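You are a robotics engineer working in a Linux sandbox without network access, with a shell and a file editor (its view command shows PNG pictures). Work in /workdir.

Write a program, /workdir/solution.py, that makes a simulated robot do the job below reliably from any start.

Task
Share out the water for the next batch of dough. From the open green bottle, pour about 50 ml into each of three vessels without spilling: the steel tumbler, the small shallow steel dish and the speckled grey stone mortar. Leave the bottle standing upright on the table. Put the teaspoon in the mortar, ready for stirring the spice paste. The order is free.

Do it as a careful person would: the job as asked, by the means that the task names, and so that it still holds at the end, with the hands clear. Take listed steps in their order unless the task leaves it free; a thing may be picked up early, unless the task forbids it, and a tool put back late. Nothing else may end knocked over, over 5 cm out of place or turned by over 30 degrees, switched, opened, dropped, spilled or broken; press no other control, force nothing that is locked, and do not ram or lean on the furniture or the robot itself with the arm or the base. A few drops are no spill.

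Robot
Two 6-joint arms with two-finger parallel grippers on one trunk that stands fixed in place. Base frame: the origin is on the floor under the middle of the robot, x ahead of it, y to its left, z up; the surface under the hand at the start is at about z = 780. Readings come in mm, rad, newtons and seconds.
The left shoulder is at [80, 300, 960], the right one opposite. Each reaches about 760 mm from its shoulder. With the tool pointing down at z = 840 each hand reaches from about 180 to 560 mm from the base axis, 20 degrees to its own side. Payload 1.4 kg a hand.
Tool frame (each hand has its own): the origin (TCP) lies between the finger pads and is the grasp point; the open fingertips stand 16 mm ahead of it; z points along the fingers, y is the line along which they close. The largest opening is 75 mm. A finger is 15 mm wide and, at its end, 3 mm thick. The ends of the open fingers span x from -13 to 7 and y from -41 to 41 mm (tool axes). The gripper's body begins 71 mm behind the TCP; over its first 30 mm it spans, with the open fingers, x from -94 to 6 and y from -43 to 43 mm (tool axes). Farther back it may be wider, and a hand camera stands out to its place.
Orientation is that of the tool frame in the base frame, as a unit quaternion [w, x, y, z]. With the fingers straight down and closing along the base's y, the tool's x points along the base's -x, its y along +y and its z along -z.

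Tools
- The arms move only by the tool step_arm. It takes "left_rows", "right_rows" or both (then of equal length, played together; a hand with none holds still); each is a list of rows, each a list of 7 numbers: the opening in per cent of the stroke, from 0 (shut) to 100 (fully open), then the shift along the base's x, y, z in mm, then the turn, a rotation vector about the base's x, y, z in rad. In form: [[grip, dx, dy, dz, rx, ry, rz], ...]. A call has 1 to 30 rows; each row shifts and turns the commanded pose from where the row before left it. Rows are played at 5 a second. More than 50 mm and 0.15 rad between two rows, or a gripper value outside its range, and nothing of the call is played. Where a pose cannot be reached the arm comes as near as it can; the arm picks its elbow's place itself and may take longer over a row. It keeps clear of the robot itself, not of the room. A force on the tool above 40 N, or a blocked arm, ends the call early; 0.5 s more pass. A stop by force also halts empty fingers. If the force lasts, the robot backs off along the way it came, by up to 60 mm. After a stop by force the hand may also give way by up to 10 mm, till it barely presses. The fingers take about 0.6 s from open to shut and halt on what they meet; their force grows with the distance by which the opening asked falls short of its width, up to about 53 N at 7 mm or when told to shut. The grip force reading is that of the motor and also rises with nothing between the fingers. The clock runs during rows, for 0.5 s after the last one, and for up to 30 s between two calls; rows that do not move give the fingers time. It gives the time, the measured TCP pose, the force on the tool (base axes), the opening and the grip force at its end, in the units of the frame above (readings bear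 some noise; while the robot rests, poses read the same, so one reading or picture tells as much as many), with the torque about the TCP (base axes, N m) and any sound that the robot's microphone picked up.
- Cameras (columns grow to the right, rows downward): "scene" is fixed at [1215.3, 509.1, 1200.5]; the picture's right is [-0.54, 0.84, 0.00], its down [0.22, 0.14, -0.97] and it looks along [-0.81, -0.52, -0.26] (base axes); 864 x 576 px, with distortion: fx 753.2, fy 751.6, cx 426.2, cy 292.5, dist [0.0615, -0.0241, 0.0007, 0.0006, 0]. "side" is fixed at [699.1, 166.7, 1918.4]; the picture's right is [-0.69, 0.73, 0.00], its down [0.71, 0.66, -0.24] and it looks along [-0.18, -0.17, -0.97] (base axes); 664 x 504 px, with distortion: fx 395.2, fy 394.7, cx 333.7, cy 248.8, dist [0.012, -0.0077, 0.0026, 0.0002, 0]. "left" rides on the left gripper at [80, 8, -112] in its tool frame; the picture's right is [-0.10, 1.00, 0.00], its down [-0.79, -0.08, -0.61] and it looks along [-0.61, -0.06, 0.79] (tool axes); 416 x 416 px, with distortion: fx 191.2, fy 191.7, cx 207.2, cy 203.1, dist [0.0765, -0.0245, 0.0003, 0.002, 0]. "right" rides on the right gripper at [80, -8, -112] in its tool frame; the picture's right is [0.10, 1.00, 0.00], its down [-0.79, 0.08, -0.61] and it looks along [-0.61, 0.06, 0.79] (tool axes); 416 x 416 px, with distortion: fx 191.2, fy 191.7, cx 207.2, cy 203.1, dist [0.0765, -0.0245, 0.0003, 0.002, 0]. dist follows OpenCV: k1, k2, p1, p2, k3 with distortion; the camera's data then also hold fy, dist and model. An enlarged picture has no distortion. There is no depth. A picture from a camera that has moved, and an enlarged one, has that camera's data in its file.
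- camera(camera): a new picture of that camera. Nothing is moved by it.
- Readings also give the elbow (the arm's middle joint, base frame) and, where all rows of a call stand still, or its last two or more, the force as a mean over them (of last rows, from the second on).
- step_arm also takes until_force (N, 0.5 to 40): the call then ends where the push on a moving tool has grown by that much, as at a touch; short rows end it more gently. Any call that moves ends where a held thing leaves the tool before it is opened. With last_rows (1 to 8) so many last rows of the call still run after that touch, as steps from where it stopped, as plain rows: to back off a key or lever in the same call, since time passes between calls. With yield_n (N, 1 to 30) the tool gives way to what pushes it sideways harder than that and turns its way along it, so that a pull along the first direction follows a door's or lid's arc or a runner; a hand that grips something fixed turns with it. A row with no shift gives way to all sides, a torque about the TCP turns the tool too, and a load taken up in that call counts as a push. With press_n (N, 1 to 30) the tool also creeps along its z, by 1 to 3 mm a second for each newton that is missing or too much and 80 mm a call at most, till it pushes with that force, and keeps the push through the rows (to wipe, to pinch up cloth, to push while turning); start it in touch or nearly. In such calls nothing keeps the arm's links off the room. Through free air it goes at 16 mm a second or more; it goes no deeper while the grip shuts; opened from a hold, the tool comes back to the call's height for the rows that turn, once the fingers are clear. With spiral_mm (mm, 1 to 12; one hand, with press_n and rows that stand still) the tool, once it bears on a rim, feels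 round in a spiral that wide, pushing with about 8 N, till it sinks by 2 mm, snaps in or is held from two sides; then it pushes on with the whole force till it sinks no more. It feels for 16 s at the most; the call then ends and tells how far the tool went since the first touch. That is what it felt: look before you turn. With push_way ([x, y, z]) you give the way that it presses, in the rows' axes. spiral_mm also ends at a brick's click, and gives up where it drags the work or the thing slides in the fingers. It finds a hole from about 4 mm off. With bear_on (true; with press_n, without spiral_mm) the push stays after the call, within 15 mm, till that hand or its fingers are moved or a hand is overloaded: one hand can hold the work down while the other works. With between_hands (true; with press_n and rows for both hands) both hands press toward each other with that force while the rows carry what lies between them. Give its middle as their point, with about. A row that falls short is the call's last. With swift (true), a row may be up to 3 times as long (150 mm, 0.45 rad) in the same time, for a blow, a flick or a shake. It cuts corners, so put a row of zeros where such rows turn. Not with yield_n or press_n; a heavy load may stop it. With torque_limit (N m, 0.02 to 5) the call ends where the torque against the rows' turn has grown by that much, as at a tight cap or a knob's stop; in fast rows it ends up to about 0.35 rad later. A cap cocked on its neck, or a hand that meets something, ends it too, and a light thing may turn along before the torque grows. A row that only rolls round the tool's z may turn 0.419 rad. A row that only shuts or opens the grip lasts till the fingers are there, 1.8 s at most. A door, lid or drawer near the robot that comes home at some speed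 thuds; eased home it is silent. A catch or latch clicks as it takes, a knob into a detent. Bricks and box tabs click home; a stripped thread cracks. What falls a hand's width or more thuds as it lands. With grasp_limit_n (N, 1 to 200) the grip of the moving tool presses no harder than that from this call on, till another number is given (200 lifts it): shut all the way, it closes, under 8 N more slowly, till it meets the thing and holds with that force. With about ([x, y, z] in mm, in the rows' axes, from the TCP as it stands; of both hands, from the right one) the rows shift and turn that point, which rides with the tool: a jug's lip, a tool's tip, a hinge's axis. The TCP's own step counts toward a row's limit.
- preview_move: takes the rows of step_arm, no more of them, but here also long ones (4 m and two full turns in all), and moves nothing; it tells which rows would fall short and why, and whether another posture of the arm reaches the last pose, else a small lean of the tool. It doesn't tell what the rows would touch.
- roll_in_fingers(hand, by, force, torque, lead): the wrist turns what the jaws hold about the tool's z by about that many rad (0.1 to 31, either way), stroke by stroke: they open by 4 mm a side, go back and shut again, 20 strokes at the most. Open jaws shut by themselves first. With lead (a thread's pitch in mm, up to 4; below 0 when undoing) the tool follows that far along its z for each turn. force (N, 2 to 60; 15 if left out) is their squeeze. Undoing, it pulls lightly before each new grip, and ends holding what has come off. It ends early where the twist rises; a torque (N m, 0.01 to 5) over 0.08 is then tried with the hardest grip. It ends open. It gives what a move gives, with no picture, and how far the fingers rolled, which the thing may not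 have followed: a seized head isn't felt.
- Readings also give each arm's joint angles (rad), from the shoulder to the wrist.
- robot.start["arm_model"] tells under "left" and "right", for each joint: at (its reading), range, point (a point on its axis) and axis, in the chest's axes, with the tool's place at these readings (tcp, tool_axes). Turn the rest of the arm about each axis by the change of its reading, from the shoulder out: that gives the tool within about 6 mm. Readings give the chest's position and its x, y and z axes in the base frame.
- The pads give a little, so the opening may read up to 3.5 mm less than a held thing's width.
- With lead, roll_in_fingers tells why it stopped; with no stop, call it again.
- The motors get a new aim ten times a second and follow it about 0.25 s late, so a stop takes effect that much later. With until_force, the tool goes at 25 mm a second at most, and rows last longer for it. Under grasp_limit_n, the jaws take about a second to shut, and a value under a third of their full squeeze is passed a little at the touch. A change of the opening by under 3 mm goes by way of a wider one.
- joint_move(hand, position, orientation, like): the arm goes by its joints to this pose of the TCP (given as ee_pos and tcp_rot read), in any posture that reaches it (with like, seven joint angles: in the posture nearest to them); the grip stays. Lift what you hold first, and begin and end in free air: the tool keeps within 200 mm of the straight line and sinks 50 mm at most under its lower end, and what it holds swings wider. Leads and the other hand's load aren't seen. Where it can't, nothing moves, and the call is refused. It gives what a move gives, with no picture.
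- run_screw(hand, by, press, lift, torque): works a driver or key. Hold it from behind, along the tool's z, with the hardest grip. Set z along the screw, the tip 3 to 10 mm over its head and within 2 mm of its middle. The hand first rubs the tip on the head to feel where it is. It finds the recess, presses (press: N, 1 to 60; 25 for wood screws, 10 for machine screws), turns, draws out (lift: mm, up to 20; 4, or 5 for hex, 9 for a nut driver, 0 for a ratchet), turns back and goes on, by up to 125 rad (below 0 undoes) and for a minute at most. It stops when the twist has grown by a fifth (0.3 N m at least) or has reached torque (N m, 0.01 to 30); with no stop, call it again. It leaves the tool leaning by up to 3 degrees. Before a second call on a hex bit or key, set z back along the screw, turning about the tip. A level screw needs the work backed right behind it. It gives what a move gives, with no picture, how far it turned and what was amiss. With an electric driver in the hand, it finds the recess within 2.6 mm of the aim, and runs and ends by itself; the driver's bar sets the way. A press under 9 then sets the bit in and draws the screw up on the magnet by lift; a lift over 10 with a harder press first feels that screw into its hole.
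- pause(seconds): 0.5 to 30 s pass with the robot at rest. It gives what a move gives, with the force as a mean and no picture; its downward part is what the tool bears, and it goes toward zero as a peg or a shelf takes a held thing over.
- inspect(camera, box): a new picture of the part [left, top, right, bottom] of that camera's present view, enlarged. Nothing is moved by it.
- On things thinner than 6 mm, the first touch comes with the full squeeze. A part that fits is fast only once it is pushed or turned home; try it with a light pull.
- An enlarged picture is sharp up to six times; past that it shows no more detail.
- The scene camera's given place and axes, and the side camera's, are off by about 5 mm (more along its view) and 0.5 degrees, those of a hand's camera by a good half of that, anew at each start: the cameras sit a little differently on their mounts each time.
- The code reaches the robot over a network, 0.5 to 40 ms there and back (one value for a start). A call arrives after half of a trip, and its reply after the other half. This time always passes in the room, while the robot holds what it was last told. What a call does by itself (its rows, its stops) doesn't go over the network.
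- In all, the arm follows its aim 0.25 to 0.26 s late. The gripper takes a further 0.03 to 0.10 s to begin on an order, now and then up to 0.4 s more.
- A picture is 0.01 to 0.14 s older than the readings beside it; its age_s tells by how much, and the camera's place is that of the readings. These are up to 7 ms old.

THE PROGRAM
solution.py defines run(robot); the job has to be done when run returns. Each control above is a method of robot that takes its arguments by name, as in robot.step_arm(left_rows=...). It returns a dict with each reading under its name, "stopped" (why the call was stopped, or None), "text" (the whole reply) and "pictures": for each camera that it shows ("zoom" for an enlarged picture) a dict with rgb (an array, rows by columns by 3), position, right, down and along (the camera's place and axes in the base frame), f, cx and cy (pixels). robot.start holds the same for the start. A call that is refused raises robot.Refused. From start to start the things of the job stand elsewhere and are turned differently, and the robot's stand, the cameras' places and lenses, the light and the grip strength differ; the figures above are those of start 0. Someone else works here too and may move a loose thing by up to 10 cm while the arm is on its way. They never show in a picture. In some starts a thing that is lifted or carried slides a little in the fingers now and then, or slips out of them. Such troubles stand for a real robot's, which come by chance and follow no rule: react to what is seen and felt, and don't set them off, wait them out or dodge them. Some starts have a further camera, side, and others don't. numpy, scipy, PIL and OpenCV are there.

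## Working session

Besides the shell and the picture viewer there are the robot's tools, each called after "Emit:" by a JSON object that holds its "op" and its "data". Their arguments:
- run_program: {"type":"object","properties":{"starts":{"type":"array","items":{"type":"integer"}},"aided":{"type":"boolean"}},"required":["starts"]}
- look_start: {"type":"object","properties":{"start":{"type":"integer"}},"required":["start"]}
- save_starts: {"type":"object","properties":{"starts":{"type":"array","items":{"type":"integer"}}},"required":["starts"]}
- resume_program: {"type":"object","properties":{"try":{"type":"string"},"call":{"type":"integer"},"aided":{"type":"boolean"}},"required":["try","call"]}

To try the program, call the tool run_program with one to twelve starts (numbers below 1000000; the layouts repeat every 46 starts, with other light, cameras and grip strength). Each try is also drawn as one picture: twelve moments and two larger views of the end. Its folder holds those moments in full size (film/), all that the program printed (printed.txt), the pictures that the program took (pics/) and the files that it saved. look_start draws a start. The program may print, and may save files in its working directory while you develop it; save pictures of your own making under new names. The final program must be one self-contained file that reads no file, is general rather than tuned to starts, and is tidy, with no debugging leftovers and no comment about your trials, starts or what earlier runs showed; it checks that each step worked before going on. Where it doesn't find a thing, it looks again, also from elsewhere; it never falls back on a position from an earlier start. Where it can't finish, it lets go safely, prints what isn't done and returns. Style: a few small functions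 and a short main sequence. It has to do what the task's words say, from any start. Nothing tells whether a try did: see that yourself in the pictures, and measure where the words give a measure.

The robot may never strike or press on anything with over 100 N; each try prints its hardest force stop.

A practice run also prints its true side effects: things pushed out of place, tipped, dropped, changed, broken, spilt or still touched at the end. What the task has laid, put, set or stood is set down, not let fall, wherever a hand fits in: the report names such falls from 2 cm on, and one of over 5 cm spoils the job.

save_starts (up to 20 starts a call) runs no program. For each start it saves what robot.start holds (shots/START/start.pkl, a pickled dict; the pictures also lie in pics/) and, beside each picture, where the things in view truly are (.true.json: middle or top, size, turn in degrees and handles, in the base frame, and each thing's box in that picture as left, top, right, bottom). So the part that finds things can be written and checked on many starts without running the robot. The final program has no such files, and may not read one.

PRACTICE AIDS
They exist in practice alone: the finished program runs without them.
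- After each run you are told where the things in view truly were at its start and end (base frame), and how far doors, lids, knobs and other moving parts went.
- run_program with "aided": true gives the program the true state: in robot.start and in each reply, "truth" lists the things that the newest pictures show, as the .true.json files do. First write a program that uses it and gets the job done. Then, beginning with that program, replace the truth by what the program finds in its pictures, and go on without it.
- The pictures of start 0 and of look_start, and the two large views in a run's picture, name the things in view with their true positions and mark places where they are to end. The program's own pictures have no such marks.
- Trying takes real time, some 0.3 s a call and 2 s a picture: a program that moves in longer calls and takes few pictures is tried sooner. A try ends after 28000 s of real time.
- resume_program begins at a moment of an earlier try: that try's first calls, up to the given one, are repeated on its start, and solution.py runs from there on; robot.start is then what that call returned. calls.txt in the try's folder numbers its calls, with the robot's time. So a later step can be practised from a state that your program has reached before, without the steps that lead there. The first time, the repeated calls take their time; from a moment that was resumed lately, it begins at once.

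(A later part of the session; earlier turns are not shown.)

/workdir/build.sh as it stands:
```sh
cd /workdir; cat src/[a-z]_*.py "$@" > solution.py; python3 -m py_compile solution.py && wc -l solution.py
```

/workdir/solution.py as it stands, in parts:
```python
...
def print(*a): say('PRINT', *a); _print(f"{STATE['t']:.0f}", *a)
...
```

```bash
cd /workdir; grep -h "settle\|PRINT\|lift_spoon" runs/044_start*/log.txt | sed 's/  */ /g' | cut -c1-130
```

```text
63 PRINT spoon: the right arm fell short of its aim
86 settle r [ 266.1 -316.3 874.4] err(tool) [ 3. -0.1 0.6] [-0. -0. 0.2] bias [0. 0. 0. 0. 0. 0.]
88 settle r [ 267.6 -316.2 850.1] err(tool) [-0.5 1.4 -0.9] [-0.1 -0.3 0.1] bias [0. 0. 0. 0. 0. 0.]
92 settle r [ 267.7 -317.6 808.4] err(tool) [-0.5 0. -0.2] [-0.3 -0.3 -0.1] bias [0. 0. 0. 0. 0. 0.]
98 lift_spoon right 24
103 settle r [ 372.5 -278.8 808.2] err(tool) [ 1.5 -0.9 0.5] [-0.2 0.1 -0.1] bias [-0.1 0.6 -0.3 0.5 0.4 0.2]
115 settle r [ 371.8 -269.7 873.5] err(tool) [ 1.4 -0. 1.5] [-0. 0.3 -0.1] bias [0. 0. 0. 0. 0. 0.]
117 settle r [ 375.6 -265.6 850.1] err(tool) [ 1.2 -0.7 -0.2] [-0.3 0.2 -0.1] bias [ 0.2 0.7 -0.3 0.3 0.4 0.3]
122 settle r [ 377.3 -265.1 809.7] err(tool) [ 0.2 0.5 -0.4] [-0.2 -0.1 -0.1] bias [ 0.2 0.7 -0.3 0.3 0.4 0.3]
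129 lift_spoon right 9
138 settle r [ 417.9 -421.4 995.5] err(tool) [-0.6 0.7 0.9] [0. 0.1 0.3] bias [-0.2 1. -1.3 0.8 0.3 0.4]
142 settle r [ 419.4 -419. 929.1] err(tool) [-0.5 0.6 -1. ] [-0. 0.1 0.1] bias [ 0.1 0.9 -0.9 0.6 0.6 0.5]
163 PRINT real 245 p c p c p c Sr laid Sr c in=True
56 PRINT spoon: no free way for the right arm
76 settle r [ 262.1 -320.8 873.1] err(tool) [-0.4 -0.3 1.2] [ 0.1 0. -0.1] bias [ 0.3 0.4 0.3 -0.1 0. -0.2]
78 settle r [ 260.9 -320.6 848.9] err(tool) [-0.4 0.1 0.3] [ 0.1 -0. -0.2] bias [ 0.3 0.4 0.3 -0.1 0. -0.2]
81 settle r [ 260.6 -320.9 808.2] err(tool) [-0.4 -0.1 0. ] [ 0. -0.1 -0.2] bias [ 0.3 0.4 0.3 -0.1 0. -0.2]
90 lift_spoon right 24
96 settle r [ 373.5 -280.7 806.3] err(tool) [-1. -0.3 1.9] [-0.1 -0. 0.2] bias [-0.2 0. 0.2 -0.5 0.1 -0.1]
108 settle r [ 372.2 -270.8 874.1] err(tool) [0.1 0.1 1.4] [0.4 0.6 0.4] bias [0. 0. 0. 0. 0. 0.]
110 settle r [ 375.2 -271.6 848.1] err(tool) [ 0.8 -2.3 2.2] [ 0.5 0.2 -0. ] bias [ 0.1 0.5 0.3 -0.1 0.4 0.1]
115 settle r [ 377.1 -271.1 809.3] err(tool) [-0.5 -0.3 0.3] [-0.4 0.1 0.2] bias [ 0.1 0.5 0.3 -0.1 0.4 0.1]
122 lift_spoon right 9
132 settle r [ 411.9 -423.4 993.8] err(tool) [-2. -0.5 2.1] [ 0.3 -0.1 0.3] bias [ 0.2 0.5 -0.8 0.2 -0.7 0. ]
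135 settle r [ 412.6 -422. 928.9] err(tool) [-0.3 0. 2. ] [ 0.3 -0.1 0.1] bias [-0. 0.4 0.4 -0.3 -0.8 -0.1]
152 PRINT real 237 p c p c p c Sr laid Sr in=True
```

```bash
cd /workdir; sh build.sh; cp solution.py final_045.py; python3 - <<'EOF'
import ast,re
s=open('solution.py').read(); t=ast.parse(s)
names={n.name for n in ast.walk(t) if isinstance(n,(ast.FunctionDef,ast.ClassDef))}|{x.id for n in t.body if isinstance(n,ast.Assign) for x in ast.walk(n.targets[0]) if isinstance(x,ast.Name)}
print('unused',[n for n in names if len(re.findall(r'\b'+n+r'\b',s))<2], re.findall(r'truth|open\(|pickle|imwrite|DEV',s), max(map(len,s.split('\n'))))
EOF
```

```text
1584 solution.py
unused ['__getitem__'] [] 147
```

Emit:
{"op": "run_program", "data": {"starts": [82,83,84,85,86,87,88,89,90,91]}}

```text
start 82: the program ran to its end; ended at 379 s after 315 calls; force stops 0; side effects: none; picture: runs/045_start82/film.png
truly, at the start (base frame, mm): green water bottle middle [506.0, -164.0, 907.0], turned 122.0 degrees; steel tumbler middle [695.0, -197.0, 828.0], turned -90.0 degrees; small steel dish middle [455.0, 140.0, 795.0], turned -10.0 degrees; mortar middle [459.0, -448.0, 825.0], turned 141.0 degrees; work table top [805.0, 350.0, 780.0], turned -90.0 degrees; teaspoon middle [347.0, -279.0, 787.0], turned -125.0 degrees; bottle cap middle [330.0, -40.0, 789.0], turned -90.0 degrees; striped board middle [672.0, 359.0, 788.0], turned -73.0 degrees; kitchen scale tare button middle [654.0, -455.0, 799.0], slid to -0.0 (shut 0.0, open 2.0); dough strand middle [710.0, 355.0, 798.0]; kitchen scale middle [740.0, -400.0, 789.0], turned -90.0 degrees; dough scrap middle [726.0, 84.0, 794.0]; dough lump middle [780.0, 138.0, 812.0]; steel mixing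 bowl middle [785.0, 98.0, 821.0], turned -90.0 degrees; dough ring middle [828.0, 394.0, 786.0]
truly, at the end (base frame, mm): green water bottle middle [566.0, -13.0, 907.0], turned 153.0 degrees; steel tumbler middle [695.0, -197.0, 828.0], turned -90.0 degrees; small steel dish middle [455.0, 140.0, 795.0], turned -10.0 degrees; mortar middle [459.0, -448.0, 825.0], turned 141.0 degrees; work table top [805.0, 350.0, 780.0], turned -90.0 degrees; teaspoon middle [496.0, -429.0, 860.0], turned -148.0 degrees
truly, parts that move: kitchen scale tare button slides from 0 (shut) to 2 (open) mm: -0 at the start, -0 to -0 on the way, -0 at the end
mortar: 48 ml poured
tumbler: 48 ml poured
dish: 47 ml poured

start 83: the program ran to its end; ended at 511 s after 425 calls; force stops 0; side effects: none; picture: runs/045_start83/film.png
truly, at the start (base frame, mm): green water bottle middle [292.0, -155.0, 907.0], turned -172.0 degrees; steel tumbler middle [577.0, -87.0, 828.0], turned -56.0 degrees; small steel dish middle [435.0, -35.0, 795.0], turned -37.0 degrees; mortar middle [494.0, -276.0, 825.0], turned 8.0 degrees; work table top [805.0, 350.0, 780.0], turned -90.0 degrees; teaspoon middle [316.0, -401.0, 787.0], turned -24.0 degrees; bottle cap middle [330.0, -40.0, 789.0], turned -90.0 degrees; striped board middle [672.0, 359.0, 788.0], turned -73.0 degrees; kitchen scale tare button middle [654.0, -455.0, 799.0], slid to -0.0 (shut 0.0, open 2.0); hanging ring middle [622.0, 513.0, 785.0], turned to -0.4 degrees (shut -1.0, open 100.0); dough strand middle [710.0, 355.0, 798.0]; kitchen scale middle [740.0, -400.0, 789.0], turned -90.0 degrees; dough scrap middle [726.0, 84.0, 794.0]; dough lump middle [780.0, 138.0, 812.0]; steel mixing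 bowl middle [785.0, 98.0, 821.0], turned -90.0 degrees
truly, at the end (base frame, mm): green water bottle middle [527.0, 119.0, 907.0], turned -121.0 degrees; steel tumbler middle [577.0, -87.0, 828.0], turned -56.0 degrees; small steel dish middle [435.0, -35.0, 795.0], turned -37.0 degrees; mortar middle [494.0, -276.0, 825.0], turned 8.0 degrees; work table top [805.0, 350.0, 780.0], turned -90.0 degrees; teaspoon middle [512.0, -312.0, 859.0], turned 127.0 degrees
truly, parts that move: kitchen scale tare button slides from 0 (shut) to 2 (open) mm: -0 at the start, -0 to -0 on the way, -0 at the end; hanging ring turns from -1 (shut) to 100 (open) degrees: -0.4 at the start, -0.4 to -0.4 on the way, -0.4 at the end
mortar: 48 ml poured
tumbler: 52 ml poured
dish: 48 ml poured

start 84: the program ran to its end; ended at 502 s after 418 calls; force stops 0; side effects: none; picture: runs/045_start84/film.png
truly, at the start (base frame, mm): green water bottle middle [401.0, 166.0, 907.0], turned 57.0 degrees; steel tumbler middle [482.0, 308.0, 828.0], turned -174.0 degrees; small steel dish middle [402.0, 409.0, 795.0], turned 134.0 degrees; mortar middle [515.0, 5.0, 825.0], turned -3.0 degrees; teaspoon middle [276.0, 115.0, 787.0], turned 117.0 degrees; bottle cap middle [226.0, 240.0, 789.0], turned -45.0 degrees; dough scrap middle [419.0, 608.0, 794.0]; steel mixing bowl middle [450.0, 660.0, 821.0], turned -45.0 degrees; kitchen scale tare button middle [749.0, 176.0, 799.0], slid to -0.0 (shut 0.0, open 2.0); kitchen scale middle [771.0, 276.0, 789.0], turned -45.0 degrees; dough lump middle [418.0, 684.0, 812.0]
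truly, at the end (base frame, mm): green water bottle middle [683.0, 466.0, 907.0], turned 147.0 degrees; steel tumbler middle [482.0, 308.0, 828.0], turned -174.0 degrees; small steel dish middle [402.0, 409.0, 795.0], turned 134.0 degrees; mortar middle [515.0, 5.0, 825.0], turned -3.0 degrees; teaspoon middle [555.0, 24.0, 861.0], turned -151.0 degrees; dough scrap middle [419.0, 608.0, 794.0]; steel mixing bowl middle [450.0, 660.0, 821.0], turned -45.0 degrees
truly, parts that move: kitchen scale tare button slides from 0 (shut) to 2 (open) mm: -0 at the start, -0 to -0 on the way, -0 at the end; hanging ring turns from -1 (shut) to 100 (open) degrees: -0.4 at the start, -0.4 to -0.4 on the way, -0.4 at the end
mortar: 47 ml poured
tumbler: 53 ml poured
dish: 46 ml poured

start 85: the program ran to its end; ended at 485 s after 448 calls; force stops 0; side effects: none; picture: runs/045_start85/film.png
truly, at the start (base frame, mm): green water bottle middle [337.0, -125.0, 907.0], turned 81.0 degrees; steel tumbler middle [565.0, -131.0, 828.0], turned 78.0 degrees; small steel dish middle [399.0, 80.0, 795.0], turned -122.0 degrees; mortar middle [460.0, -388.0, 825.0], turned 18.0 degrees; work table top [755.0, 400.0, 780.0], turned -90.0 degrees; teaspoon middle [348.0, -234.0, 787.0], turned -150.0 degrees; kitchen scale tare button middle [604.0, -405.0, 799.0], slid to -0.0 (shut 0.0, open 2.0); striped board middle [622.0, 409.0, 788.0], turned -73.0 degrees; dough strand middle [660.0, 405.0, 798.0]; kitchen scale middle [690.0, -350.0, 789.0], turned -90.0 degrees; bottle cap middle [280.0, 10.0, 789.0], turned -90.0 degrees; hanging ring middle [572.0, 563.0, 785.0], turned to -0.4 degrees (shut -1.0, open 100.0); dough scrap middle [676.0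, 134.0, 794.0]; dough lump middle [730.0, 188.0, 812.0]; steel mixing bowl middle [735.0, 148.0, 821.0], turned -90.0 degrees; dough ring middle [774.0, 469.0, 786.0]
truly, at the end (base frame, mm): green water bottle middle [546.0, 10.0, 907.0], turned 99.0 degrees; steel tumbler middle [565.0, -131.0, 828.0], turned 78.0 degrees; small steel dish middle [399.0, 80.0, 795.0], turned -122.0 degrees; mortar middle [460.0, -388.0, 825.0], turned 18.0 degrees; work table top [755.0, 400.0, 780.0], turned -90.0 degrees; teaspoon middle [497.0, -378.0, 857.0], turned -163.0 degrees
truly, parts that move: kitchen scale tare button slides from 0 (shut) to 2 (open) mm: -0 at the start, -0 to -0 on the way, -0 at the end; hanging ring turns from -1 (shut) to 100 (open) degrees: -0.4 at the start, -0.4 to -0.4 on the way, -0.4 at the end
mortar: 49 ml poured
tumbler: 48 ml poured
dish: 55 ml poured

start 86: the program ran to its end; ended at 452 s after 376 calls; force stops 0; side effects: none; picture: runs/045_start86/film.png
truly, at the start (base frame, mm): green water bottle middle [433.0, -67.0, 907.0], turned -8.0 degrees; steel tumbler middle [584.0, -177.0, 828.0], turned -151.0 degrees; small steel dish middle [451.0, 129.0, 795.0], turned 11.0 degrees; mortar middle [437.0, -454.0, 825.0], turned -172.0 degrees; work table top [805.0, 350.0, 780.0], turned -90.0 degrees; teaspoon middle [309.0, -316.0, 787.0], turned 27.0 degrees; bottle cap middle [330.0, -40.0, 789.0], turned -90.0 degrees; striped board middle [672.0, 359.0, 788.0], turned -73.0 degrees; kitchen scale tare button middle [654.0, -455.0, 799.0], slid to -0.0 (shut 0.0, open 2.0); hanging ring middle [622.0, 513.0, 785.0], turned to -0.4 degrees (shut -1.0, open 100.0); dough strand middle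 [710.0, 355.0, 798.0]; kitchen scale middle [740.0, -400.0, 789.0], turned -90.0 degrees; dough scrap middle [726.0, 84.0, 794.0]; dough lump middle [780.0, 138.0, 812.0]; steel mixing bowl middle [785.0, 98.0, 821.0], turned -90.0 degrees; dough ring middle [828.0, 394.0, 786.0]
truly, at the end (base frame, mm): green water bottle middle [567.0, -14.0, 907.0], turned -40.0 degrees; steel tumbler middle [584.0, -177.0, 828.0], turned -151.0 degrees; small steel dish middle [451.0, 129.0, 795.0], turned 11.0 degrees; mortar middle [437.0, -454.0, 825.0], turned -172.0 degrees; work table top [805.0, 350.0, 780.0], turned -90.0 degrees; teaspoon middle [455.0, -423.0, 856.0], turned -119.0 degrees
truly, parts that move: kitchen scale tare button slides from 0 (shut) to 2 (open) mm: -0 at the start, -0 to -0 on the way, -0 at the end; hanging ring turns from -1 (shut) to 100 (open) degrees: -0.4 at the start, -0.4 to -0.4 on the way, -0.4 at the end
mortar: 46 ml poured
tumbler: 52 ml poured
dish: 50 ml poured

start 87: the program ran to its end; ended at 489 s after 438 calls; force stops 0; side effects: none; picture: runs/045_start87/film.png
truly, at the start (base frame, mm): green water bottle middle [360.0, -76.0, 907.0], turned -154.0 degrees; steel tumbler middle [638.0, -135.0, 828.0], turned 30.0 degrees; small steel dish middle [513.0, 49.0, 795.0], turned 73.0 degrees; mortar middle [458.0, -417.0, 825.0], turned 28.0 degrees; work table top [755.0, 400.0, 780.0], turned -90.0 degrees; teaspoon middle [294.0, -261.0, 787.0], turned 54.0 degrees; kitchen scale tare button middle [604.0, -405.0, 799.0], slid to -0.0 (shut 0.0, open 2.0); striped board middle [622.0, 409.0, 788.0], turned -73.0 degrees; dough strand middle [660.0, 405.0, 798.0]; kitchen scale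 middle [690.0, -350.0, 789.0], turned -90.0 degrees; hanging ring middle [572.0, 563.0, 785.0], turned to -0.4 degrees (shut -1.0, open 100.0); bottle cap middle [280.0, 10.0, 789.0], turned -90.0 degrees; dough scrap middle [676.0, 134.0, 794.0]; dough lump middle [730.0, 188.0, 812.0]; steel mixing bowl middle [735.0, 148.0, 821.0], turned -90.0 degrees; dough ring middle [778.0, 444.0, 786.0]
truly, at the end (base frame, mm): green water bottle middle [293.0, 207.0, 907.0], turned -114.0 degrees; steel tumbler middle [638.0, -135.0, 828.0], turned 30.0 degrees; small steel dish middle [513.0, 49.0, 795.0], turned 73.0 degrees; mortar middle [458.0, -417.0, 825.0], turned 28.0 degrees; work table top [755.0, 400.0, 780.0], turned -90.0 degrees; teaspoon middle [474.0, -381.0, 858.0], turned -121.0 degrees
truly, parts that move: kitchen scale tare button slides from 0 (shut) to 2 (open) mm: -0 at the start, -0 to -0 on the way, -0 at the end; hanging ring turns from -1 (shut) to 100 (open) degrees: -0.4 at the start, -0.4 to -0.4 on the way, -0.4 at the end
mortar: 46 ml poured
tumbler: 50 ml poured
dish: 47 ml poured
spoon: the spoon is not in the fingers

start 88: the program ran to its end; ended at 427 s after 372 calls; force stops 0; side effects: none; picture: runs/045_start88/film.png
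truly, at the start (base frame, mm): green water bottle middle [422.0, -124.0, 907.0], turned -114.0 degrees; steel tumbler middle [577.0, -111.0, 828.0], turned -169.0 degrees; small steel dish middle [351.0, 131.0, 795.0], turned 176.0 degrees; mortar middle [493.0, -339.0, 825.0], turned -122.0 degrees; work table top [805.0, 350.0, 780.0], turned -90.0 degrees; teaspoon middle [300.0, -323.0, 787.0], turned -71.0 degrees; bottle cap middle [330.0, -40.0, 789.0], turned -90.0 degrees; striped board middle [672.0, 359.0, 788.0], turned -73.0 degrees; kitchen scale tare button middle [654.0, -455.0, 799.0], slid to -0.0 (shut 0.0, open 2.0); dough strand middle [710.0, 355.0, 798.0]; kitchen scale middle [740.0, -400.0, 789.0], turned -90.0 degrees; dough scrap middle [726.0, 84.0, 794.0]; dough lump middle [780.0, 138.0, 812.0]; steel mixing bowl middle [785.0, 98.0, 821.0], turned -90.0 degrees; dough ring middle [828.0, 394.0, 786.0]
truly, at the end (base frame, mm): green water bottle middle [492.0, 34.0, 907.0], turned -141.0 degrees; steel tumbler middle [577.0, -111.0, 828.0], turned -169.0 degrees; small steel dish middle [351.0, 131.0, 795.0], turned 176.0 degrees; mortar middle [493.0, -339.0, 825.0], turned -122.0 degrees; work table top [805.0, 350.0, 780.0], turned -90.0 degrees; teaspoon middle [496.0, -376.0, 857.0], turned 88.0 degrees
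truly, parts that move: kitchen scale tare button slides from 0 (shut) to 2 (open) mm: -0 at the start, -0 to -0 on the way, -0 at the end
mortar: 46 ml poured
tumbler: 50 ml poured
dish: 48 ml poured

start 89: the program ran to its end; ended at 519 s after 420 calls; force stops 0; side effects: none; picture: runs/045_start89/film.png
truly, at the start (base frame, mm): green water bottle middle [388.0, -69.0, 907.0], turned 75.0 degrees; steel tumbler middle [577.0, -54.0, 828.0], turned -17.0 degrees; small steel dish middle [421.0, 123.0, 795.0], turned -98.0 degrees; mortar middle [418.0, -428.0, 825.0], turned 68.0 degrees; work table top [755.0, 400.0, 780.0], turned -90.0 degrees; teaspoon middle [294.0, -226.0, 787.0], turned 120.0 degrees; kitchen scale tare button middle [604.0, -405.0, 799.0], slid to -0.0 (shut 0.0, open 2.0); striped board middle [622.0, 409.0, 788.0], turned -73.0 degrees; dough strand middle [660.0, 405.0, 798.0]; kitchen scale middle [690.0, -350.0, 789.0], turned -90.0 degrees; bottle cap middle [280.0, 10.0, 789.0], turned -90.0 degrees; hanging ring middle [572.0, 563.0, 785.0], turned to -0.4 degrees (shut -1.0, open 100.0); dough scrap middle [676.0, 134.0, 794.0]; dough lump middle [730.0, 188.0, 812.0]; steel mixing bowl middle [735.0, 148.0, 821.0], turned -90.0 degrees; dough ring middle [778.0, 444.0, 786.0]
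truly, at the end (base frame, mm): green water bottle middle [542.0, -186.0, 907.0], turned 6.0 degrees; steel tumbler middle [577.0, -54.0, 828.0], turned -17.0 degrees; small steel dish middle [421.0, 123.0, 795.0], turned -98.0 degrees; mortar middle [418.0, -428.0, 825.0], turned 68.0 degrees; work table top [755.0, 400.0, 780.0], turned -90.0 degrees; teaspoon middle [432.0, -393.0, 857.0], turned -121.0 degrees
truly, parts that move: kitchen scale tare button slides from 0 (shut) to 2 (open) mm: -0 at the start, -0 to -0 on the way, -0 at the end; hanging ring turns from -1 (shut) to 100 (open) degrees: -0.4 at the start, -0.4 to -0.4 on the way, -0.4 at the end
mortar: 49 ml poured
tumbler: 46 ml poured
dish: 50 ml poured
spoon: the spoon has been moved

start 90: the program ran to its end; ended at 425 s after 375 calls; force stops 0; side effects: none; picture: runs/045_start90/film.png
truly, at the start (base frame, mm): green water bottle middle [232.0, -197.0, 907.0], turned 26.0 degrees; steel tumbler middle [568.0, -177.0, 828.0], turned -19.0 degrees; small steel dish middle [504.0, -8.0, 795.0], turned -109.0 degrees; mortar middle [466.0, -413.0, 825.0], turned -125.0 degrees; work table top [755.0, 300.0, 780.0], turned -90.0 degrees; teaspoon middle [259.0, -372.0, 787.0], turned -71.0 degrees; striped board middle [622.0, 309.0, 788.0], turned -73.0 degrees; bottle cap middle [280.0, -90.0, 789.0], turned -90.0 degrees; dough strand middle [660.0, 305.0, 798.0]; kitchen scale tare button middle [604.0, -505.0, 799.0], slid to -0.0 (shut 0.0, open 2.0); kitchen scale middle [690.0, -450.0, 789.0], turned -90.0 degrees; dough ring middle [774.0, 369.0, 786.0]; dough ring middle [778.0, 344.0, 786.0]; dough scrap middle [676.0, 34.0, 794.0]; dough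 ring middle [772.0, 393.0, 786.0]; dough ring middle [785.0, 321.0, 786.0]
truly, at the end (base frame, mm): green water bottle middle [325.0, 106.0, 907.0], turned 20.0 degrees; steel tumbler middle [568.0, -177.0, 828.0], turned -19.0 degrees; small steel dish middle [504.0, -8.0, 795.0], turned -109.0 degrees; mortar middle [466.0, -413.0, 825.0], turned -125.0 degrees; work table top [755.0, 300.0, 780.0], turned -90.0 degrees; teaspoon middle [464.0, -453.0, 859.0], turned 90.0 degrees; pail lid middle [550.0, 720.0, 1048.0], turned -90.0 degrees
truly, parts that move: kitchen scale tare button slides from 0 (shut) to 2 (open) mm: -0 at the start, -0 to -0 on the way, -0 at the end; pail handle turns from 0 (shut) to 200 (open) degrees: -0 at the start, -0 to -0 on the way, -0 at the end
mortar: 49 ml poured
tumbler: 47 ml poured
dish: 50 ml poured

start 91: the program ran to its end; ended at 579 s after 508 calls; force stops 0; side effects: none; picture: runs/045_start91/film.png
truly, at the start (base frame, mm): green water bottle middle [450.0, -201.0, 907.0], turned 34.0 degrees; steel tumbler middle [562.0, -355.0, 828.0], turned -171.0 degrees; small steel dish middle [353.0, 21.0, 795.0], turned 167.0 degrees; mortar middle [436.0, -573.0, 825.0], turned -92.0 degrees; work table top [805.0, 250.0, 780.0], turned -90.0 degrees; teaspoon middle [342.0, -321.0, 787.0], turned -152.0 degrees; bottle cap middle [330.0, -140.0, 789.0], turned -90.0 degrees; hanging ring middle [622.0, 413.0, 785.0], turned to -0.4 degrees (shut -1.0, open 100.0); striped board middle [672.0, 259.0, 788.0], turned -73.0 degrees; dough strand middle [710.0, 255.0, 798.0]; white pail middle [600.0, 670.0, 916.0], turned -90.0 degrees; dough ring middle [824.0, 319.0, 786.0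]; dough ring middle [822.0, 343.0, 786.0]; dough ring middle [828.0, 294.0, 786.0]; kitchen scale tare button middle [654.0, -555.0, 799.0], slid to -0.0 (shut 0.0, open 2.0); dough ring middle [835.0, 271.0, 786.0]
truly, at the end (base frame, mm): green water bottle middle [591.0, -157.0, 907.0], turned 61.0 degrees; steel tumbler middle [562.0, -355.0, 828.0], turned -171.0 degrees; small steel dish middle [353.0, 21.0, 795.0], turned 167.0 degrees; mortar middle [436.0, -573.0, 825.0], turned -91.0 degrees; work table top [805.0, 250.0, 780.0], turned -90.0 degrees; teaspoon middle [465.0, -552.0, 856.0], turned -149.0 degrees; pail lid middle [600.0, 670.0, 1048.0], turned -90.0 degrees; pail handle middle [536.0, 752.0, 982.0], turned to -0.0 degrees (shut 0.0, open 200.0)
truly, parts that move: hanging ring turns from -1 (shut) to 100 (open) degrees: -0.4 at the start, -0.4 to -0.4 on the way, -0.4 at the end; kitchen scale tare button slides from 0 (shut) to 2 (open) mm: -0 at the start, -0 to -0 on the way, -0 at the end; pail handle turns from 0 (shut) to 200 (open) degrees: -0 at the start, -0 to -0 on the way, -0 at the end
mortar: 51 ml poured
tumbler: 48 ml poured
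dish: 48 ml poured
```

```bash
cd /workdir; cmp solution.py final_045.py && cmp solution.py runs/045_start82/solution.py && echo same; ls runs/045_start82/film | tr '\n' ' '; python3 - <<'EOF'
import cv2,numpy as np
ims=[]
for s in range(82,92):
    im=cv2.imread(f'runs/045_start{s}/film.png')[600:1000,20:620]; im=cv2.resize(im,(510,340),interpolation=cv2.INTER_AREA); cv2.putText(im,str(s),(5,25),0,0.8,(255,255,255),2); ims.append(im)
ims+= [ims[0]*0]*2
cv2.imwrite('v/m.png',np.vstack([np.hstack(ims[i:i+3]) for i in range(0,12,3)]))
EOF
```

```text
same
00_0s.png 01_19s.png 02_49s.png 03_72s.png 04_97s.png 05_125s.png 06_149s.png 07_187s.png 08_223s.png 09_261s.png 10_327s.png 11_379s.png 
```

View /workdir/v/m.png

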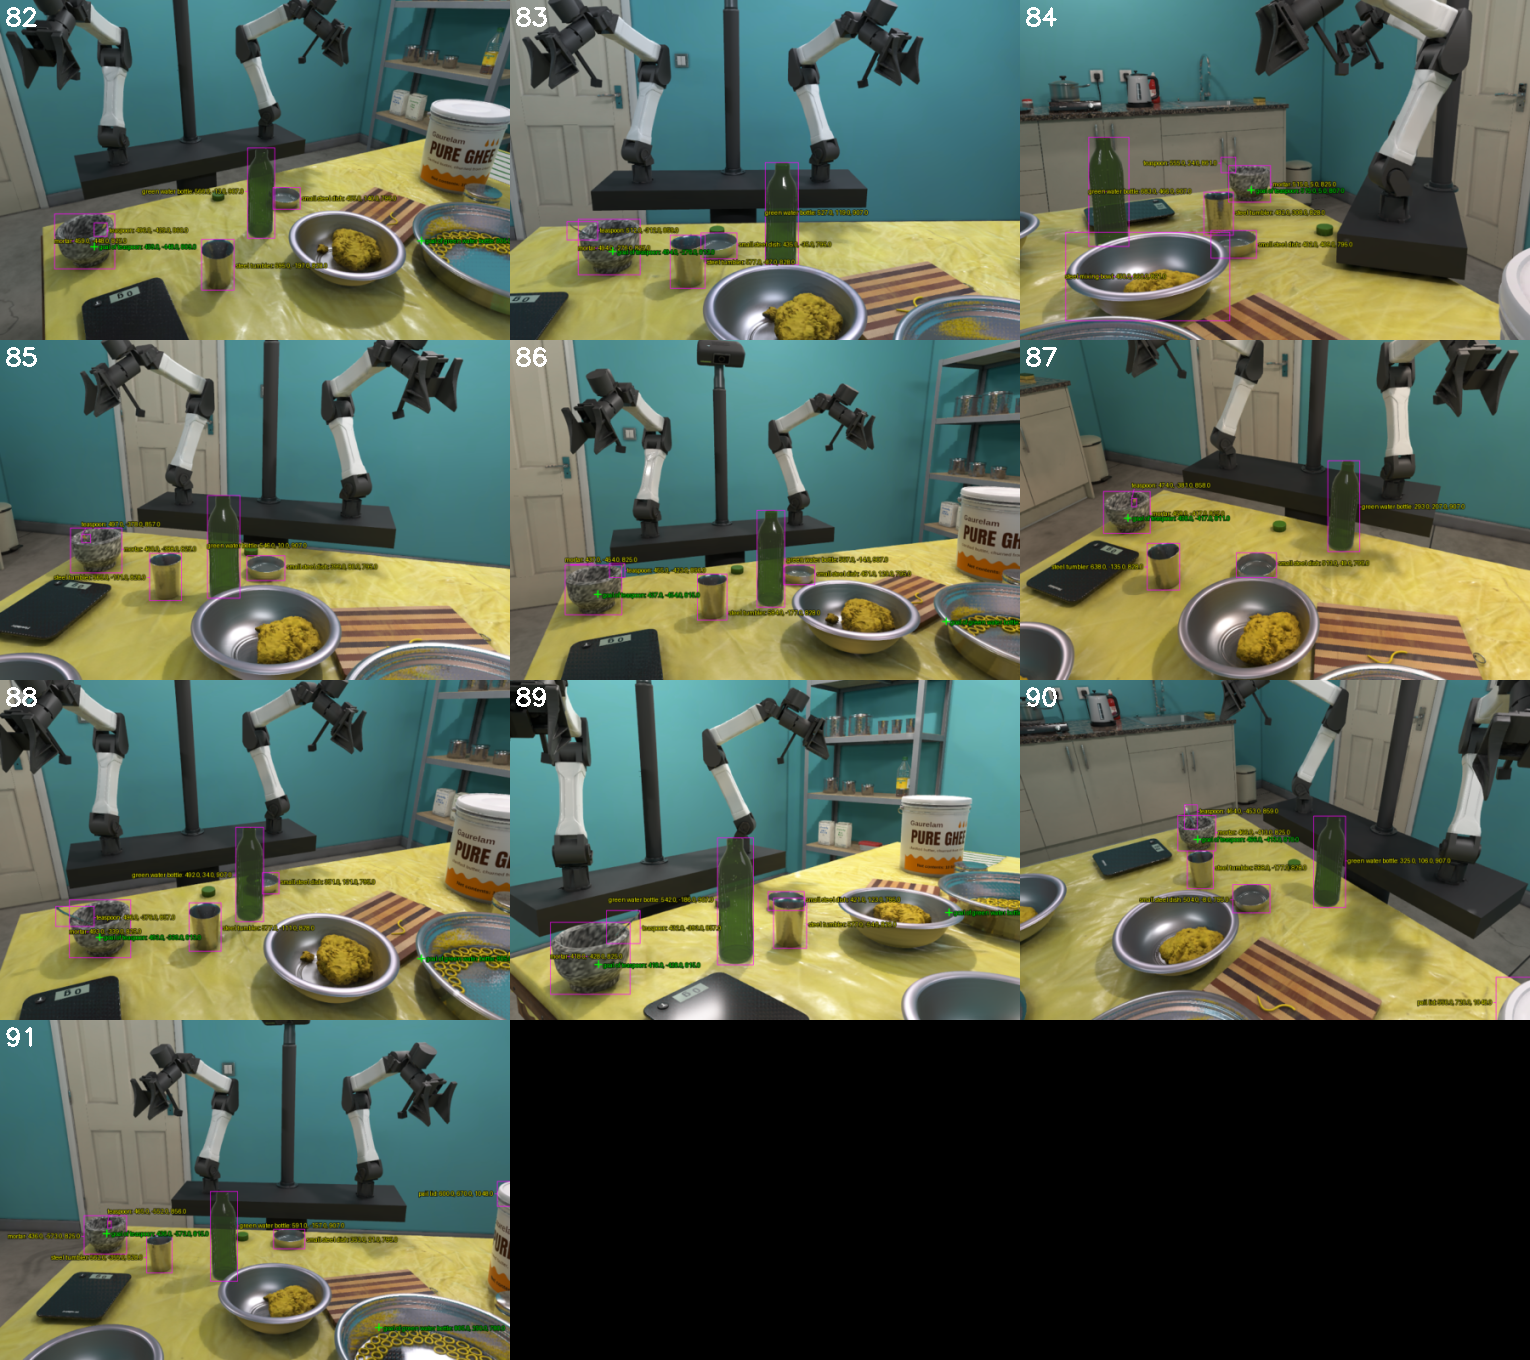

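Emit:
{"op": "run_program", "data": {"starts": [138,139,140,141,142,143,144,145,146,147]}}

```text
start 138: the program ran to its end; ended at 521 s after 442 calls; force stops 0; side effects: none; picture: runs/046_start138/film.png
truly, at the start (base frame, mm): green water bottle middle [320.0, -188.0, 907.0], turned 103.0 degrees; steel tumbler middle [511.0, -135.0, 828.0], turned -168.0 degrees; small steel dish middle [434.0, 46.0, 795.0], turned -66.0 degrees; mortar middle [457.0, -432.0, 825.0], turned -164.0 degrees; work table top [805.0, 300.0, 780.0], turned -90.0 degrees; teaspoon middle [298.0, -422.0, 787.0], turned 89.0 degrees; bottle cap middle [330.0, -90.0, 789.0], turned -90.0 degrees; striped board middle [672.0, 309.0, 788.0], turned -73.0 degrees; dough strand middle [710.0, 305.0, 798.0]; kitchen scale tare button middle [654.0, -505.0, 799.0], slid to -0.0 (shut 0.0, open 2.0); kitchen scale middle [740.0, -450.0, 789.0], turned -90.0 degrees; dough scrap middle [726.0, 34.0, 794.0]; dough lump middle [780.0, 88.0, 812.0]
truly, at the end (base frame, mm): green water bottle middle [357.0, 207.0, 907.0], turned 165.0 degrees; steel tumbler middle [511.0, -135.0, 828.0], turned -168.0 degrees; small steel dish middle [434.0, 46.0, 795.0], turned -66.0 degrees; mortar middle [457.0, -432.0, 825.0], turned -164.0 degrees; work table top [805.0, 300.0, 780.0], turned -90.0 degrees; teaspoon middle [488.0, -455.0, 858.0], turned 148.0 degrees; pail lid middle [600.0, 720.0, 1048.0], turned -90.0 degrees
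truly, parts that move: kitchen scale tare button slides from 0 (shut) to 2 (open) mm: -0 at the start, -0 to -0 on the way, -0 at the end
mortar: 50 ml poured
tumbler: 48 ml poured
dish: 48 ml poured

start 139: the program ran to its end; ended at 499 s after 414 calls; force stops 0; side effects: none; picture: runs/046_start139/film.png
truly, at the start (base frame, mm): green water bottle middle [308.0, -183.0, 907.0], turned -7.0 degrees; steel tumbler middle [623.0, -182.0, 828.0], turned 138.0 degrees; small steel dish middle [476.0, -1.0, 795.0], turned 138.0 degrees; mortar middle [465.0, -240.0, 825.0], turned 112.0 degrees; work table top [805.0, 350.0, 780.0], turned -90.0 degrees; teaspoon middle [299.0, -289.0, 787.0], turned -145.0 degrees; bottle cap middle [330.0, -40.0, 789.0], turned -90.0 degrees; striped board middle [672.0, 359.0, 788.0], turned -73.0 degrees; dough strand middle [710.0, 355.0, 798.0]; kitchen scale tare button middle [654.0, -455.0, 799.0], slid to -0.0 (shut 0.0, open 2.0); dough scrap middle [726.0, 84.0, 794.0]; dough lump middle [780.0, 138.0, 812.0]; steel mixing bowl middle [785.0, 98.0, 821.0], turned -90.0 degrees
truly, at the end (base frame, mm): green water bottle middle [512.0, 151.0, 907.0], turned 35.0 degrees; steel tumbler middle [623.0, -182.0, 828.0], turned 138.0 degrees; small steel dish middle [476.0, -1.0, 795.0], turned 138.0 degrees; mortar middle [465.0, -240.0, 825.0], turned 112.0 degrees; work table top [805.0, 350.0, 780.0], turned -90.0 degrees; teaspoon middle [472.0, -276.0, 857.0], turned 103.0 degrees
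truly, parts that move: kitchen scale tare button slides from 0 (shut) to 2 (open) mm: -0 at the start, -0 to -0 on the way, -0 at the end
mortar: 50 ml poured
tumbler: 50 ml poured
dish: 47 ml poured

start 140: the program ran to its end; ended at 620 s after 480 calls; force stops 0; side effects: none; picture: runs/046_start140/film.png
truly, at the start (base frame, mm): green water bottle middle [711.0, -112.0, 907.0], turned 123.0 degrees; steel tumbler middle [636.0, -33.0, 828.0], turned 24.0 degrees; small steel dish middle [414.0, -37.0, 795.0], turned -69.0 degrees; mortar middle [788.0, -402.0, 825.0], turned 144.0 degrees; work table top [534.0, 463.0, 780.0], turned -45.0 degrees; teaspoon middle [677.0, -366.0, 787.0], turned -135.0 degrees; striped board middle [433.0, 376.0, 788.0], turned -28.0 degrees; dough strand middle [463.0, 400.0, 798.0]; bottle cap middle [474.0, -148.0, 789.0], turned -45.0 degrees; hanging ring middle [289.0, 449.0, 785.0], turned to -0.4 degrees (shut -1.0, open 100.0); dough ring middle [519.0, 510.0, 786.0]; dough ring middle [540.0, 499.0, 786.0]; dough ring middle [499.0, 525.0, 786.0]; dough ring middle [563.0, 490.0, 786.0]; dough ring middle [481.0, 541.0, 786.0]; dough lump middle [666.0, 296.0, 812.0]
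truly, at the end (base frame, mm): green water bottle middle [420.0, 132.0, 907.0], turned 128.0 degrees; steel tumbler middle [636.0, -33.0, 828.0], turned 24.0 degrees; small steel dish middle [414.0, -37.0, 795.0], turned -69.0 degrees; mortar middle [788.0, -402.0, 825.0], turned 144.0 degrees; work table top [534.0, 463.0, 780.0], turned -45.0 degrees; teaspoon middle [787.0, -361.0, 859.0], turned -93.0 degrees; pail lid middle [93.0, 615.0, 1048.0], turned -45.0 degrees; white pail middle [93.0, 615.0, 916.0], turned -45.0 degrees; small steel tin lid middle [296.0, 656.0, 846.0], turned -45.0 degrees; hanging ring middle [289.0, 449.0, 785.0], turned to -0.4 degrees (shut -1.0, open 100.0); small steel tin middle [296.0, 656.0, 815.0], turned -45.0 degrees; dough strand middle [463.0, 400.0, 798.0]; striped board middle [433.0, 376.0, 788.0], turned -28.0 degrees
truly, parts that move: hanging ring turns from -1 (shut) to 100 (open) degrees: -0.4 at the start, -0.4 to -0.4 on the way, -0.4 at the end; kitchen scale tare button slides from 0 (shut) to 2 (open) mm: -0 at the start, -0 to -0 on the way, -0 at the end
mortar: 50 ml poured
tumbler: 46 ml poured
dish: 47 ml poured
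spoon: the spoon has been moved
spoon: the spoon is not in the fingers

start 141: the program ran to its end; ended at 513 s after 424 calls; force stops 0; side effects: none; picture: runs/046_start141/film.png
truly, at the start (base frame, mm): green water bottle middle [438.0, -166.0, 907.0], turned -17.0 degrees; steel tumbler middle [610.0, -122.0, 828.0], turned 150.0 degrees; small steel dish middle [389.0, 73.0, 795.0], turned -71.0 degrees; mortar middle [402.0, -458.0, 825.0], turned 102.0 degrees; work table top [805.0, 350.0, 780.0], turned -90.0 degrees; teaspoon middle [317.0, -316.0, 787.0], turned 148.0 degrees; bottle cap middle [330.0, -40.0, 789.0], turned -90.0 degrees; striped board middle [672.0, 359.0, 788.0], turned -73.0 degrees; kitchen scale tare button middle [654.0, -455.0, 799.0], slid to -0.0 (shut 0.0, open 2.0); dough strand middle [710.0, 355.0, 798.0]; kitchen scale middle [740.0, -400.0, 789.0], turned -90.0 degrees; dough scrap middle [726.0, 84.0, 794.0]; dough lump middle [780.0, 138.0, 812.0]; steel mixing bowl middle [785.0, 98.0, 821.0], turned -90.0 degrees; dough ring middle [828.0, 394.0, 786.0]
truly, at the end (base frame, mm): green water bottle middle [540.0, 11.0, 907.0], turned 32.0 degrees; steel tumbler middle [610.0, -122.0, 828.0], turned 150.0 degrees; small steel dish middle [389.0, 73.0, 795.0], turned -71.0 degrees; mortar middle [402.0, -458.0, 825.0], turned 102.0 degrees; work table top [805.0, 350.0, 780.0], turned -90.0 degrees; teaspoon middle [424.0, -432.0, 855.0], turned -137.0 degrees; pail lid middle [600.0, 770.0, 1048.0], turned -90.0 degrees
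truly, parts that move: kitchen scale tare button slides from 0 (shut) to 2 (open) mm: -0 at the start, -0 to -0 on the way, -0 at the end
mortar: 55 ml poured
tumbler: 48 ml poured
dish: 48 ml poured

start 142: the program ran to its end; ended at 492 s after 430 calls; force stops 0; side effects: none; picture: runs/046_start142/film.png
truly, at the start (base frame, mm): green water bottle middle [308.0, -184.0, 907.0], turned 146.0 degrees; steel tumbler middle [717.0, -203.0, 828.0], turned 49.0 degrees; small steel dish middle [430.0, 145.0, 795.0], turned 39.0 degrees; mortar middle [469.0, -465.0, 825.0], turned -82.0 degrees; work table top [805.0, 350.0, 780.0], turned -90.0 degrees; teaspoon middle [334.0, -372.0, 787.0], turned -82.0 degrees; bottle cap middle [330.0, -40.0, 789.0], turned -90.0 degrees; striped board middle [672.0, 359.0, 788.0], turned -73.0 degrees; kitchen scale tare button middle [654.0, -455.0, 799.0], slid to -0.0 (shut 0.0, open 2.0); hanging ring middle [622.0, 513.0, 785.0], turned to -0.4 degrees (shut -1.0, open 100.0); dough strand middle [710.0, 355.0, 798.0]; kitchen scale middle [740.0, -400.0, 789.0], turned -90.0 degrees; dough scrap middle [726.0, 84.0, 794.0]; dough lump middle [780.0, 138.0, 812.0]; steel mixing bowl middle [785.0, 98.0, 821.0], turned -90.0 degrees; dough ring middle [828.0, 394.0, 786.0]
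truly, at the end (base frame, mm): green water bottle middle [565.0, -133.0, 907.0], turned 149.0 degrees; steel tumbler middle [717.0, -203.0, 828.0], turned 49.0 degrees; small steel dish middle [430.0, 145.0, 795.0], turned 39.0 degrees; mortar middle [469.0, -465.0, 825.0], turned -82.0 degrees; work table top [805.0, 350.0, 780.0], turned -90.0 degrees; teaspoon middle [492.0, -439.0, 856.0], turned -135.0 degrees
truly, parts that move: kitchen scale tare button slides from 0 (shut) to 2 (open) mm: -0 at the start, -0 to -0 on the way, -0 at the end; hanging ring turns from -1 (shut) to 100 (open) degrees: -0.4 at the start, -0.4 to -0.4 on the way, -0.4 at the end
mortar: 48 ml poured
tumbler: 50 ml poured
dish: 46 ml poured

start 143: the program ran to its end; ended at 518 s after 425 calls; force stops 0; side effects: none; picture: runs/046_start143/film.png
truly, at the start (base frame, mm): green water bottle middle [488.0, -239.0, 907.0], turned 89.0 degrees; steel tumbler middle [558.0, -115.0, 828.0], turned -93.0 degrees; small steel dish middle [399.0, 124.0, 795.0], turned -54.0 degrees; mortar middle [410.0, -483.0, 825.0], turned 60.0 degrees; work table top [805.0, 350.0, 780.0], turned -90.0 degrees; teaspoon middle [309.0, -146.0, 787.0], turned 14.0 degrees; bottle cap middle [330.0, -40.0, 789.0], turned -90.0 degrees; striped board middle [672.0, 359.0, 788.0], turned -73.0 degrees; dough strand middle [710.0, 355.0, 798.0]; kitchen scale tare button middle [654.0, -455.0, 799.0], slid to -0.0 (shut 0.0, open 2.0); dough scrap middle [726.0, 84.0, 794.0]; dough lump middle [780.0, 138.0, 812.0]; steel mixing bowl middle [785.0, 98.0, 821.0], turned -90.0 degrees
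truly, at the end (base frame, mm): green water bottle middle [536.0, 35.0, 907.0], turned -171.0 degrees; steel tumbler middle [558.0, -115.0, 828.0], turned -93.0 degrees; small steel dish middle [399.0, 124.0, 795.0], turned -54.0 degrees; mortar middle [410.0, -483.0, 825.0], turned 60.0 degrees; work table top [805.0, 350.0, 780.0], turned -90.0 degrees; teaspoon middle [428.0, -451.0, 857.0], turned -120.0 degrees
truly, parts that move: kitchen scale tare button slides from 0 (shut) to 2 (open) mm: -0 at the start, -0 to -0 on the way, -0 at the end
mortar: 50 ml poured
tumbler: 50 ml poured
dish: 46 ml poured

start 144: the program ran to its end; ended at 476 s after 410 calls; force stops 0; side effects: none; picture: runs/046_start144/film.png
truly, at the start (base frame, mm): green water bottle middle [425.0, -228.0, 907.0], turned 82.0 degrees; steel tumbler middle [657.0, -199.0, 828.0], turned 38.0 degrees; small steel dish middle [481.0, 101.0, 795.0], turned -158.0 degrees; mortar middle [443.0, -399.0, 825.0], turned 73.0 degrees; work table top [805.0, 350.0, 780.0], turned -90.0 degrees; teaspoon middle [322.0, -334.0, 787.0], turned -81.0 degrees; kitchen scale tare button middle [654.0, -455.0, 799.0], slid to -0.0 (shut 0.0, open 2.0); kitchen scale middle [740.0, -400.0, 789.0], turned -90.0 degrees; striped board middle [672.0, 359.0, 788.0], turned -73.0 degrees; bottle cap middle [330.0, -40.0, 789.0], turned -90.0 degrees; dough strand middle [710.0, 355.0, 798.0]; dough scrap middle [726.0, 84.0, 794.0]; dough lump middle [780.0, 138.0, 812.0]; steel mixing bowl middle [785.0, 98.0, 821.0], turned -90.0 degrees
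truly, at the end (base frame, mm): green water bottle middle [550.0, -110.0, 907.0], turned 123.0 degrees; steel tumbler middle [657.0, -199.0, 828.0], turned 38.0 degrees; small steel dish middle [481.0, 101.0, 795.0], turned -158.0 degrees; mortar middle [443.0, -399.0, 825.0], turned 73.0 degrees; work table top [805.0, 350.0, 780.0], turned -90.0 degrees; teaspoon middle [479.0, -409.0, 857.0], turned 165.0 degrees
truly, parts that move: kitchen scale tare button slides from 0 (shut) to 2 (open) mm: -0 at the start, -0 to -0 on the way, -0 at the end
mortar: 48 ml poured
tumbler: 48 ml poured
dish: 50 ml poured

start 145: the program ran to its end; ended at 597 s after 495 calls; force stops 0; side effects: none; picture: runs/046_start145/film.png
truly, at the start (base frame, mm): green water bottle middle [275.0, -125.0, 907.0], turned -16.0 degrees; steel tumbler middle [625.0, -171.0, 828.0], turned 151.0 degrees; small steel dish middle [431.0, -16.0, 795.0], turned -161.0 degrees; mortar middle [452.0, -289.0, 825.0], turned -145.0 degrees; work table top [755.0, 350.0, 780.0], turned -90.0 degrees; teaspoon middle [247.0, -353.0, 787.0], turned -82.0 degrees; striped board middle [622.0, 359.0, 788.0], turned -73.0 degrees; bottle cap middle [280.0, -40.0, 789.0], turned -90.0 degrees; dough strand middle [660.0, 355.0, 798.0]; hanging ring middle [572.0, 513.0, 785.0], turned to -0.4 degrees (shut -1.0, open 100.0); kitchen scale tare button middle [604.0, -455.0, 799.0], slid to -0.0 (shut 0.0, open 2.0); dough scrap middle [676.0, 84.0, 794.0]; dough lump middle [730.0, 138.0, 812.0]; steel mixing bowl middle [735.0, 98.0, 821.0], turned -90.0 degrees; dough ring middle [778.0, 394.0, 786.0]; dough ring middle [785.0, 371.0, 786.0]
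truly, at the end (base frame, mm): green water bottle middle [498.0, 129.0, 907.0], turned 76.0 degrees; steel tumbler middle [625.0, -171.0, 828.0], turned 151.0 degrees; small steel dish middle [431.0, -16.0, 795.0], turned -160.0 degrees; mortar middle [452.0, -289.0, 825.0], turned -145.0 degrees; work table top [755.0, 350.0, 780.0], turned -90.0 degrees; teaspoon middle [456.0, -331.0, 860.0], turned 110.0 degrees; pail lid middle [550.0, 770.0, 1048.0], turned -90.0 degrees
truly, parts that move: hanging ring turns from -1 (shut) to 100 (open) degrees: -0.4 at the start, -0.4 to -0.4 on the way, -0.4 at the end; kitchen scale tare button slides from 0 (shut) to 2 (open) mm: -0 at the start, -0 to -0 on the way, -0 at the end
mortar: 52 ml poured
tumbler: 48 ml poured
dish: 54 ml poured

start 146: the program ran to its end; ended at 603 s after 516 calls; force stops 0; side effects: none; picture: runs/046_start146/film.png
truly, at the start (base frame, mm): green water bottle middle [540.0, -167.0, 907.0], turned -121.0 degrees; steel tumbler middle [690.0, -169.0, 828.0], turned 72.0 degrees; small steel dish middle [451.0, 96.0, 795.0], turned 76.0 degrees; mortar middle [458.0, -346.0, 825.0], turned -10.0 degrees; work table top [805.0, 350.0, 780.0], turned -90.0 degrees; teaspoon middle [294.0, -181.0, 787.0], turned 138.0 degrees; bottle cap middle [330.0, -40.0, 789.0], turned -90.0 degrees; striped board middle [672.0, 359.0, 788.0], turned -73.0 degrees; hanging ring middle [622.0, 513.0, 785.0], turned to -0.4 degrees (shut -1.0, open 100.0); dough strand middle [710.0, 355.0, 798.0]; kitchen scale tare button middle [654.0, -455.0, 799.0], slid to -0.0 (shut 0.0, open 2.0); dough scrap middle [726.0, 84.0, 794.0]; dough lump middle [780.0, 138.0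, 812.0]; steel mixing bowl middle [785.0, 98.0, 821.0], turned -90.0 degrees
truly, at the end (base frame, mm): green water bottle middle [353.0, 232.0, 907.0], turned -95.0 degrees; steel tumbler middle [690.0, -169.0, 828.0], turned 72.0 degrees; small steel dish middle [451.0, 96.0, 795.0], turned 76.0 degrees; mortar middle [458.0, -346.0, 825.0], turned -10.0 degrees; work table top [805.0, 350.0, 780.0], turned -90.0 degrees; teaspoon middle [466.0, -381.0, 856.0], turned 102.0 degrees
truly, parts that move: hanging ring turns from -1 (shut) to 100 (open) degrees: -0.4 at the start, -0.4 to -0.4 on the way, -0.4 at the end; kitchen scale tare button slides from 0 (shut) to 2 (open) mm: -0 at the start, -0 to -0 on the way, -0 at the end
mortar: 50 ml poured
tumbler: 50 ml poured
dish: 47 ml poured

start 147: the program ran to its end; ended at 518 s after 441 calls; force stops 0; side effects: none; picture: runs/046_start147/film.png
truly, at the start (base frame, mm): green water bottle middle [344.0, -145.0, 907.0], turned -144.0 degrees; steel tumbler middle [675.0, -161.0, 828.0], turned -106.0 degrees; small steel dish middle [474.0, -1.0, 795.0], turned 66.0 degrees; mortar middle [444.0, -454.0, 825.0], turned 87.0 degrees; work table top [805.0, 350.0, 780.0], turned -90.0 degrees; teaspoon middle [390.0, -304.0, 787.0], turned 124.0 degrees; bottle cap middle [330.0, -40.0, 789.0], turned -90.0 degrees; striped board middle [672.0, 359.0, 788.0], turned -73.0 degrees; kitchen scale tare button middle [654.0, -455.0, 799.0], slid to -0.0 (shut 0.0, open 2.0); hanging ring middle [622.0, 513.0, 785.0], turned to -0.4 degrees (shut -1.0, open 100.0); dough strand middle [710.0, 355.0, 798.0]; kitchen scale middle [740.0, -400.0, 789.0], turned -90.0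 degrees; dough scrap middle [726.0, 84.0, 794.0]; dough lump middle [780.0, 138.0, 812.0]; steel mixing bowl middle [785.0, 98.0, 821.0], turned -90.0 degrees
truly, at the end (base frame, mm): green water bottle middle [415.0, 158.0, 907.0], turned -156.0 degrees; steel tumbler middle [675.0, -161.0, 828.0], turned -106.0 degrees; small steel dish middle [474.0, -1.0, 795.0], turned 66.0 degrees; mortar middle [444.0, -454.0, 825.0], turned 87.0 degrees; work table top [805.0, 350.0, 780.0], turned -90.0 degrees; teaspoon middle [470.0, -427.0, 857.0], turned -135.0 degrees
truly, parts that move: kitchen scale tare button slides from 0 (shut) to 2 (open) mm: -0 at the start, -0 to -0 on the way, -0 at the end; hanging ring turns from -1 (shut) to 100 (open) degrees: -0.4 at the start, -0.4 to -0.4 on the way, -0.4 at the end
mortar: 52 ml poured
tumbler: 48 ml poured
dish: 46 ml poured
spoon: the spoon is not in the fingers
```

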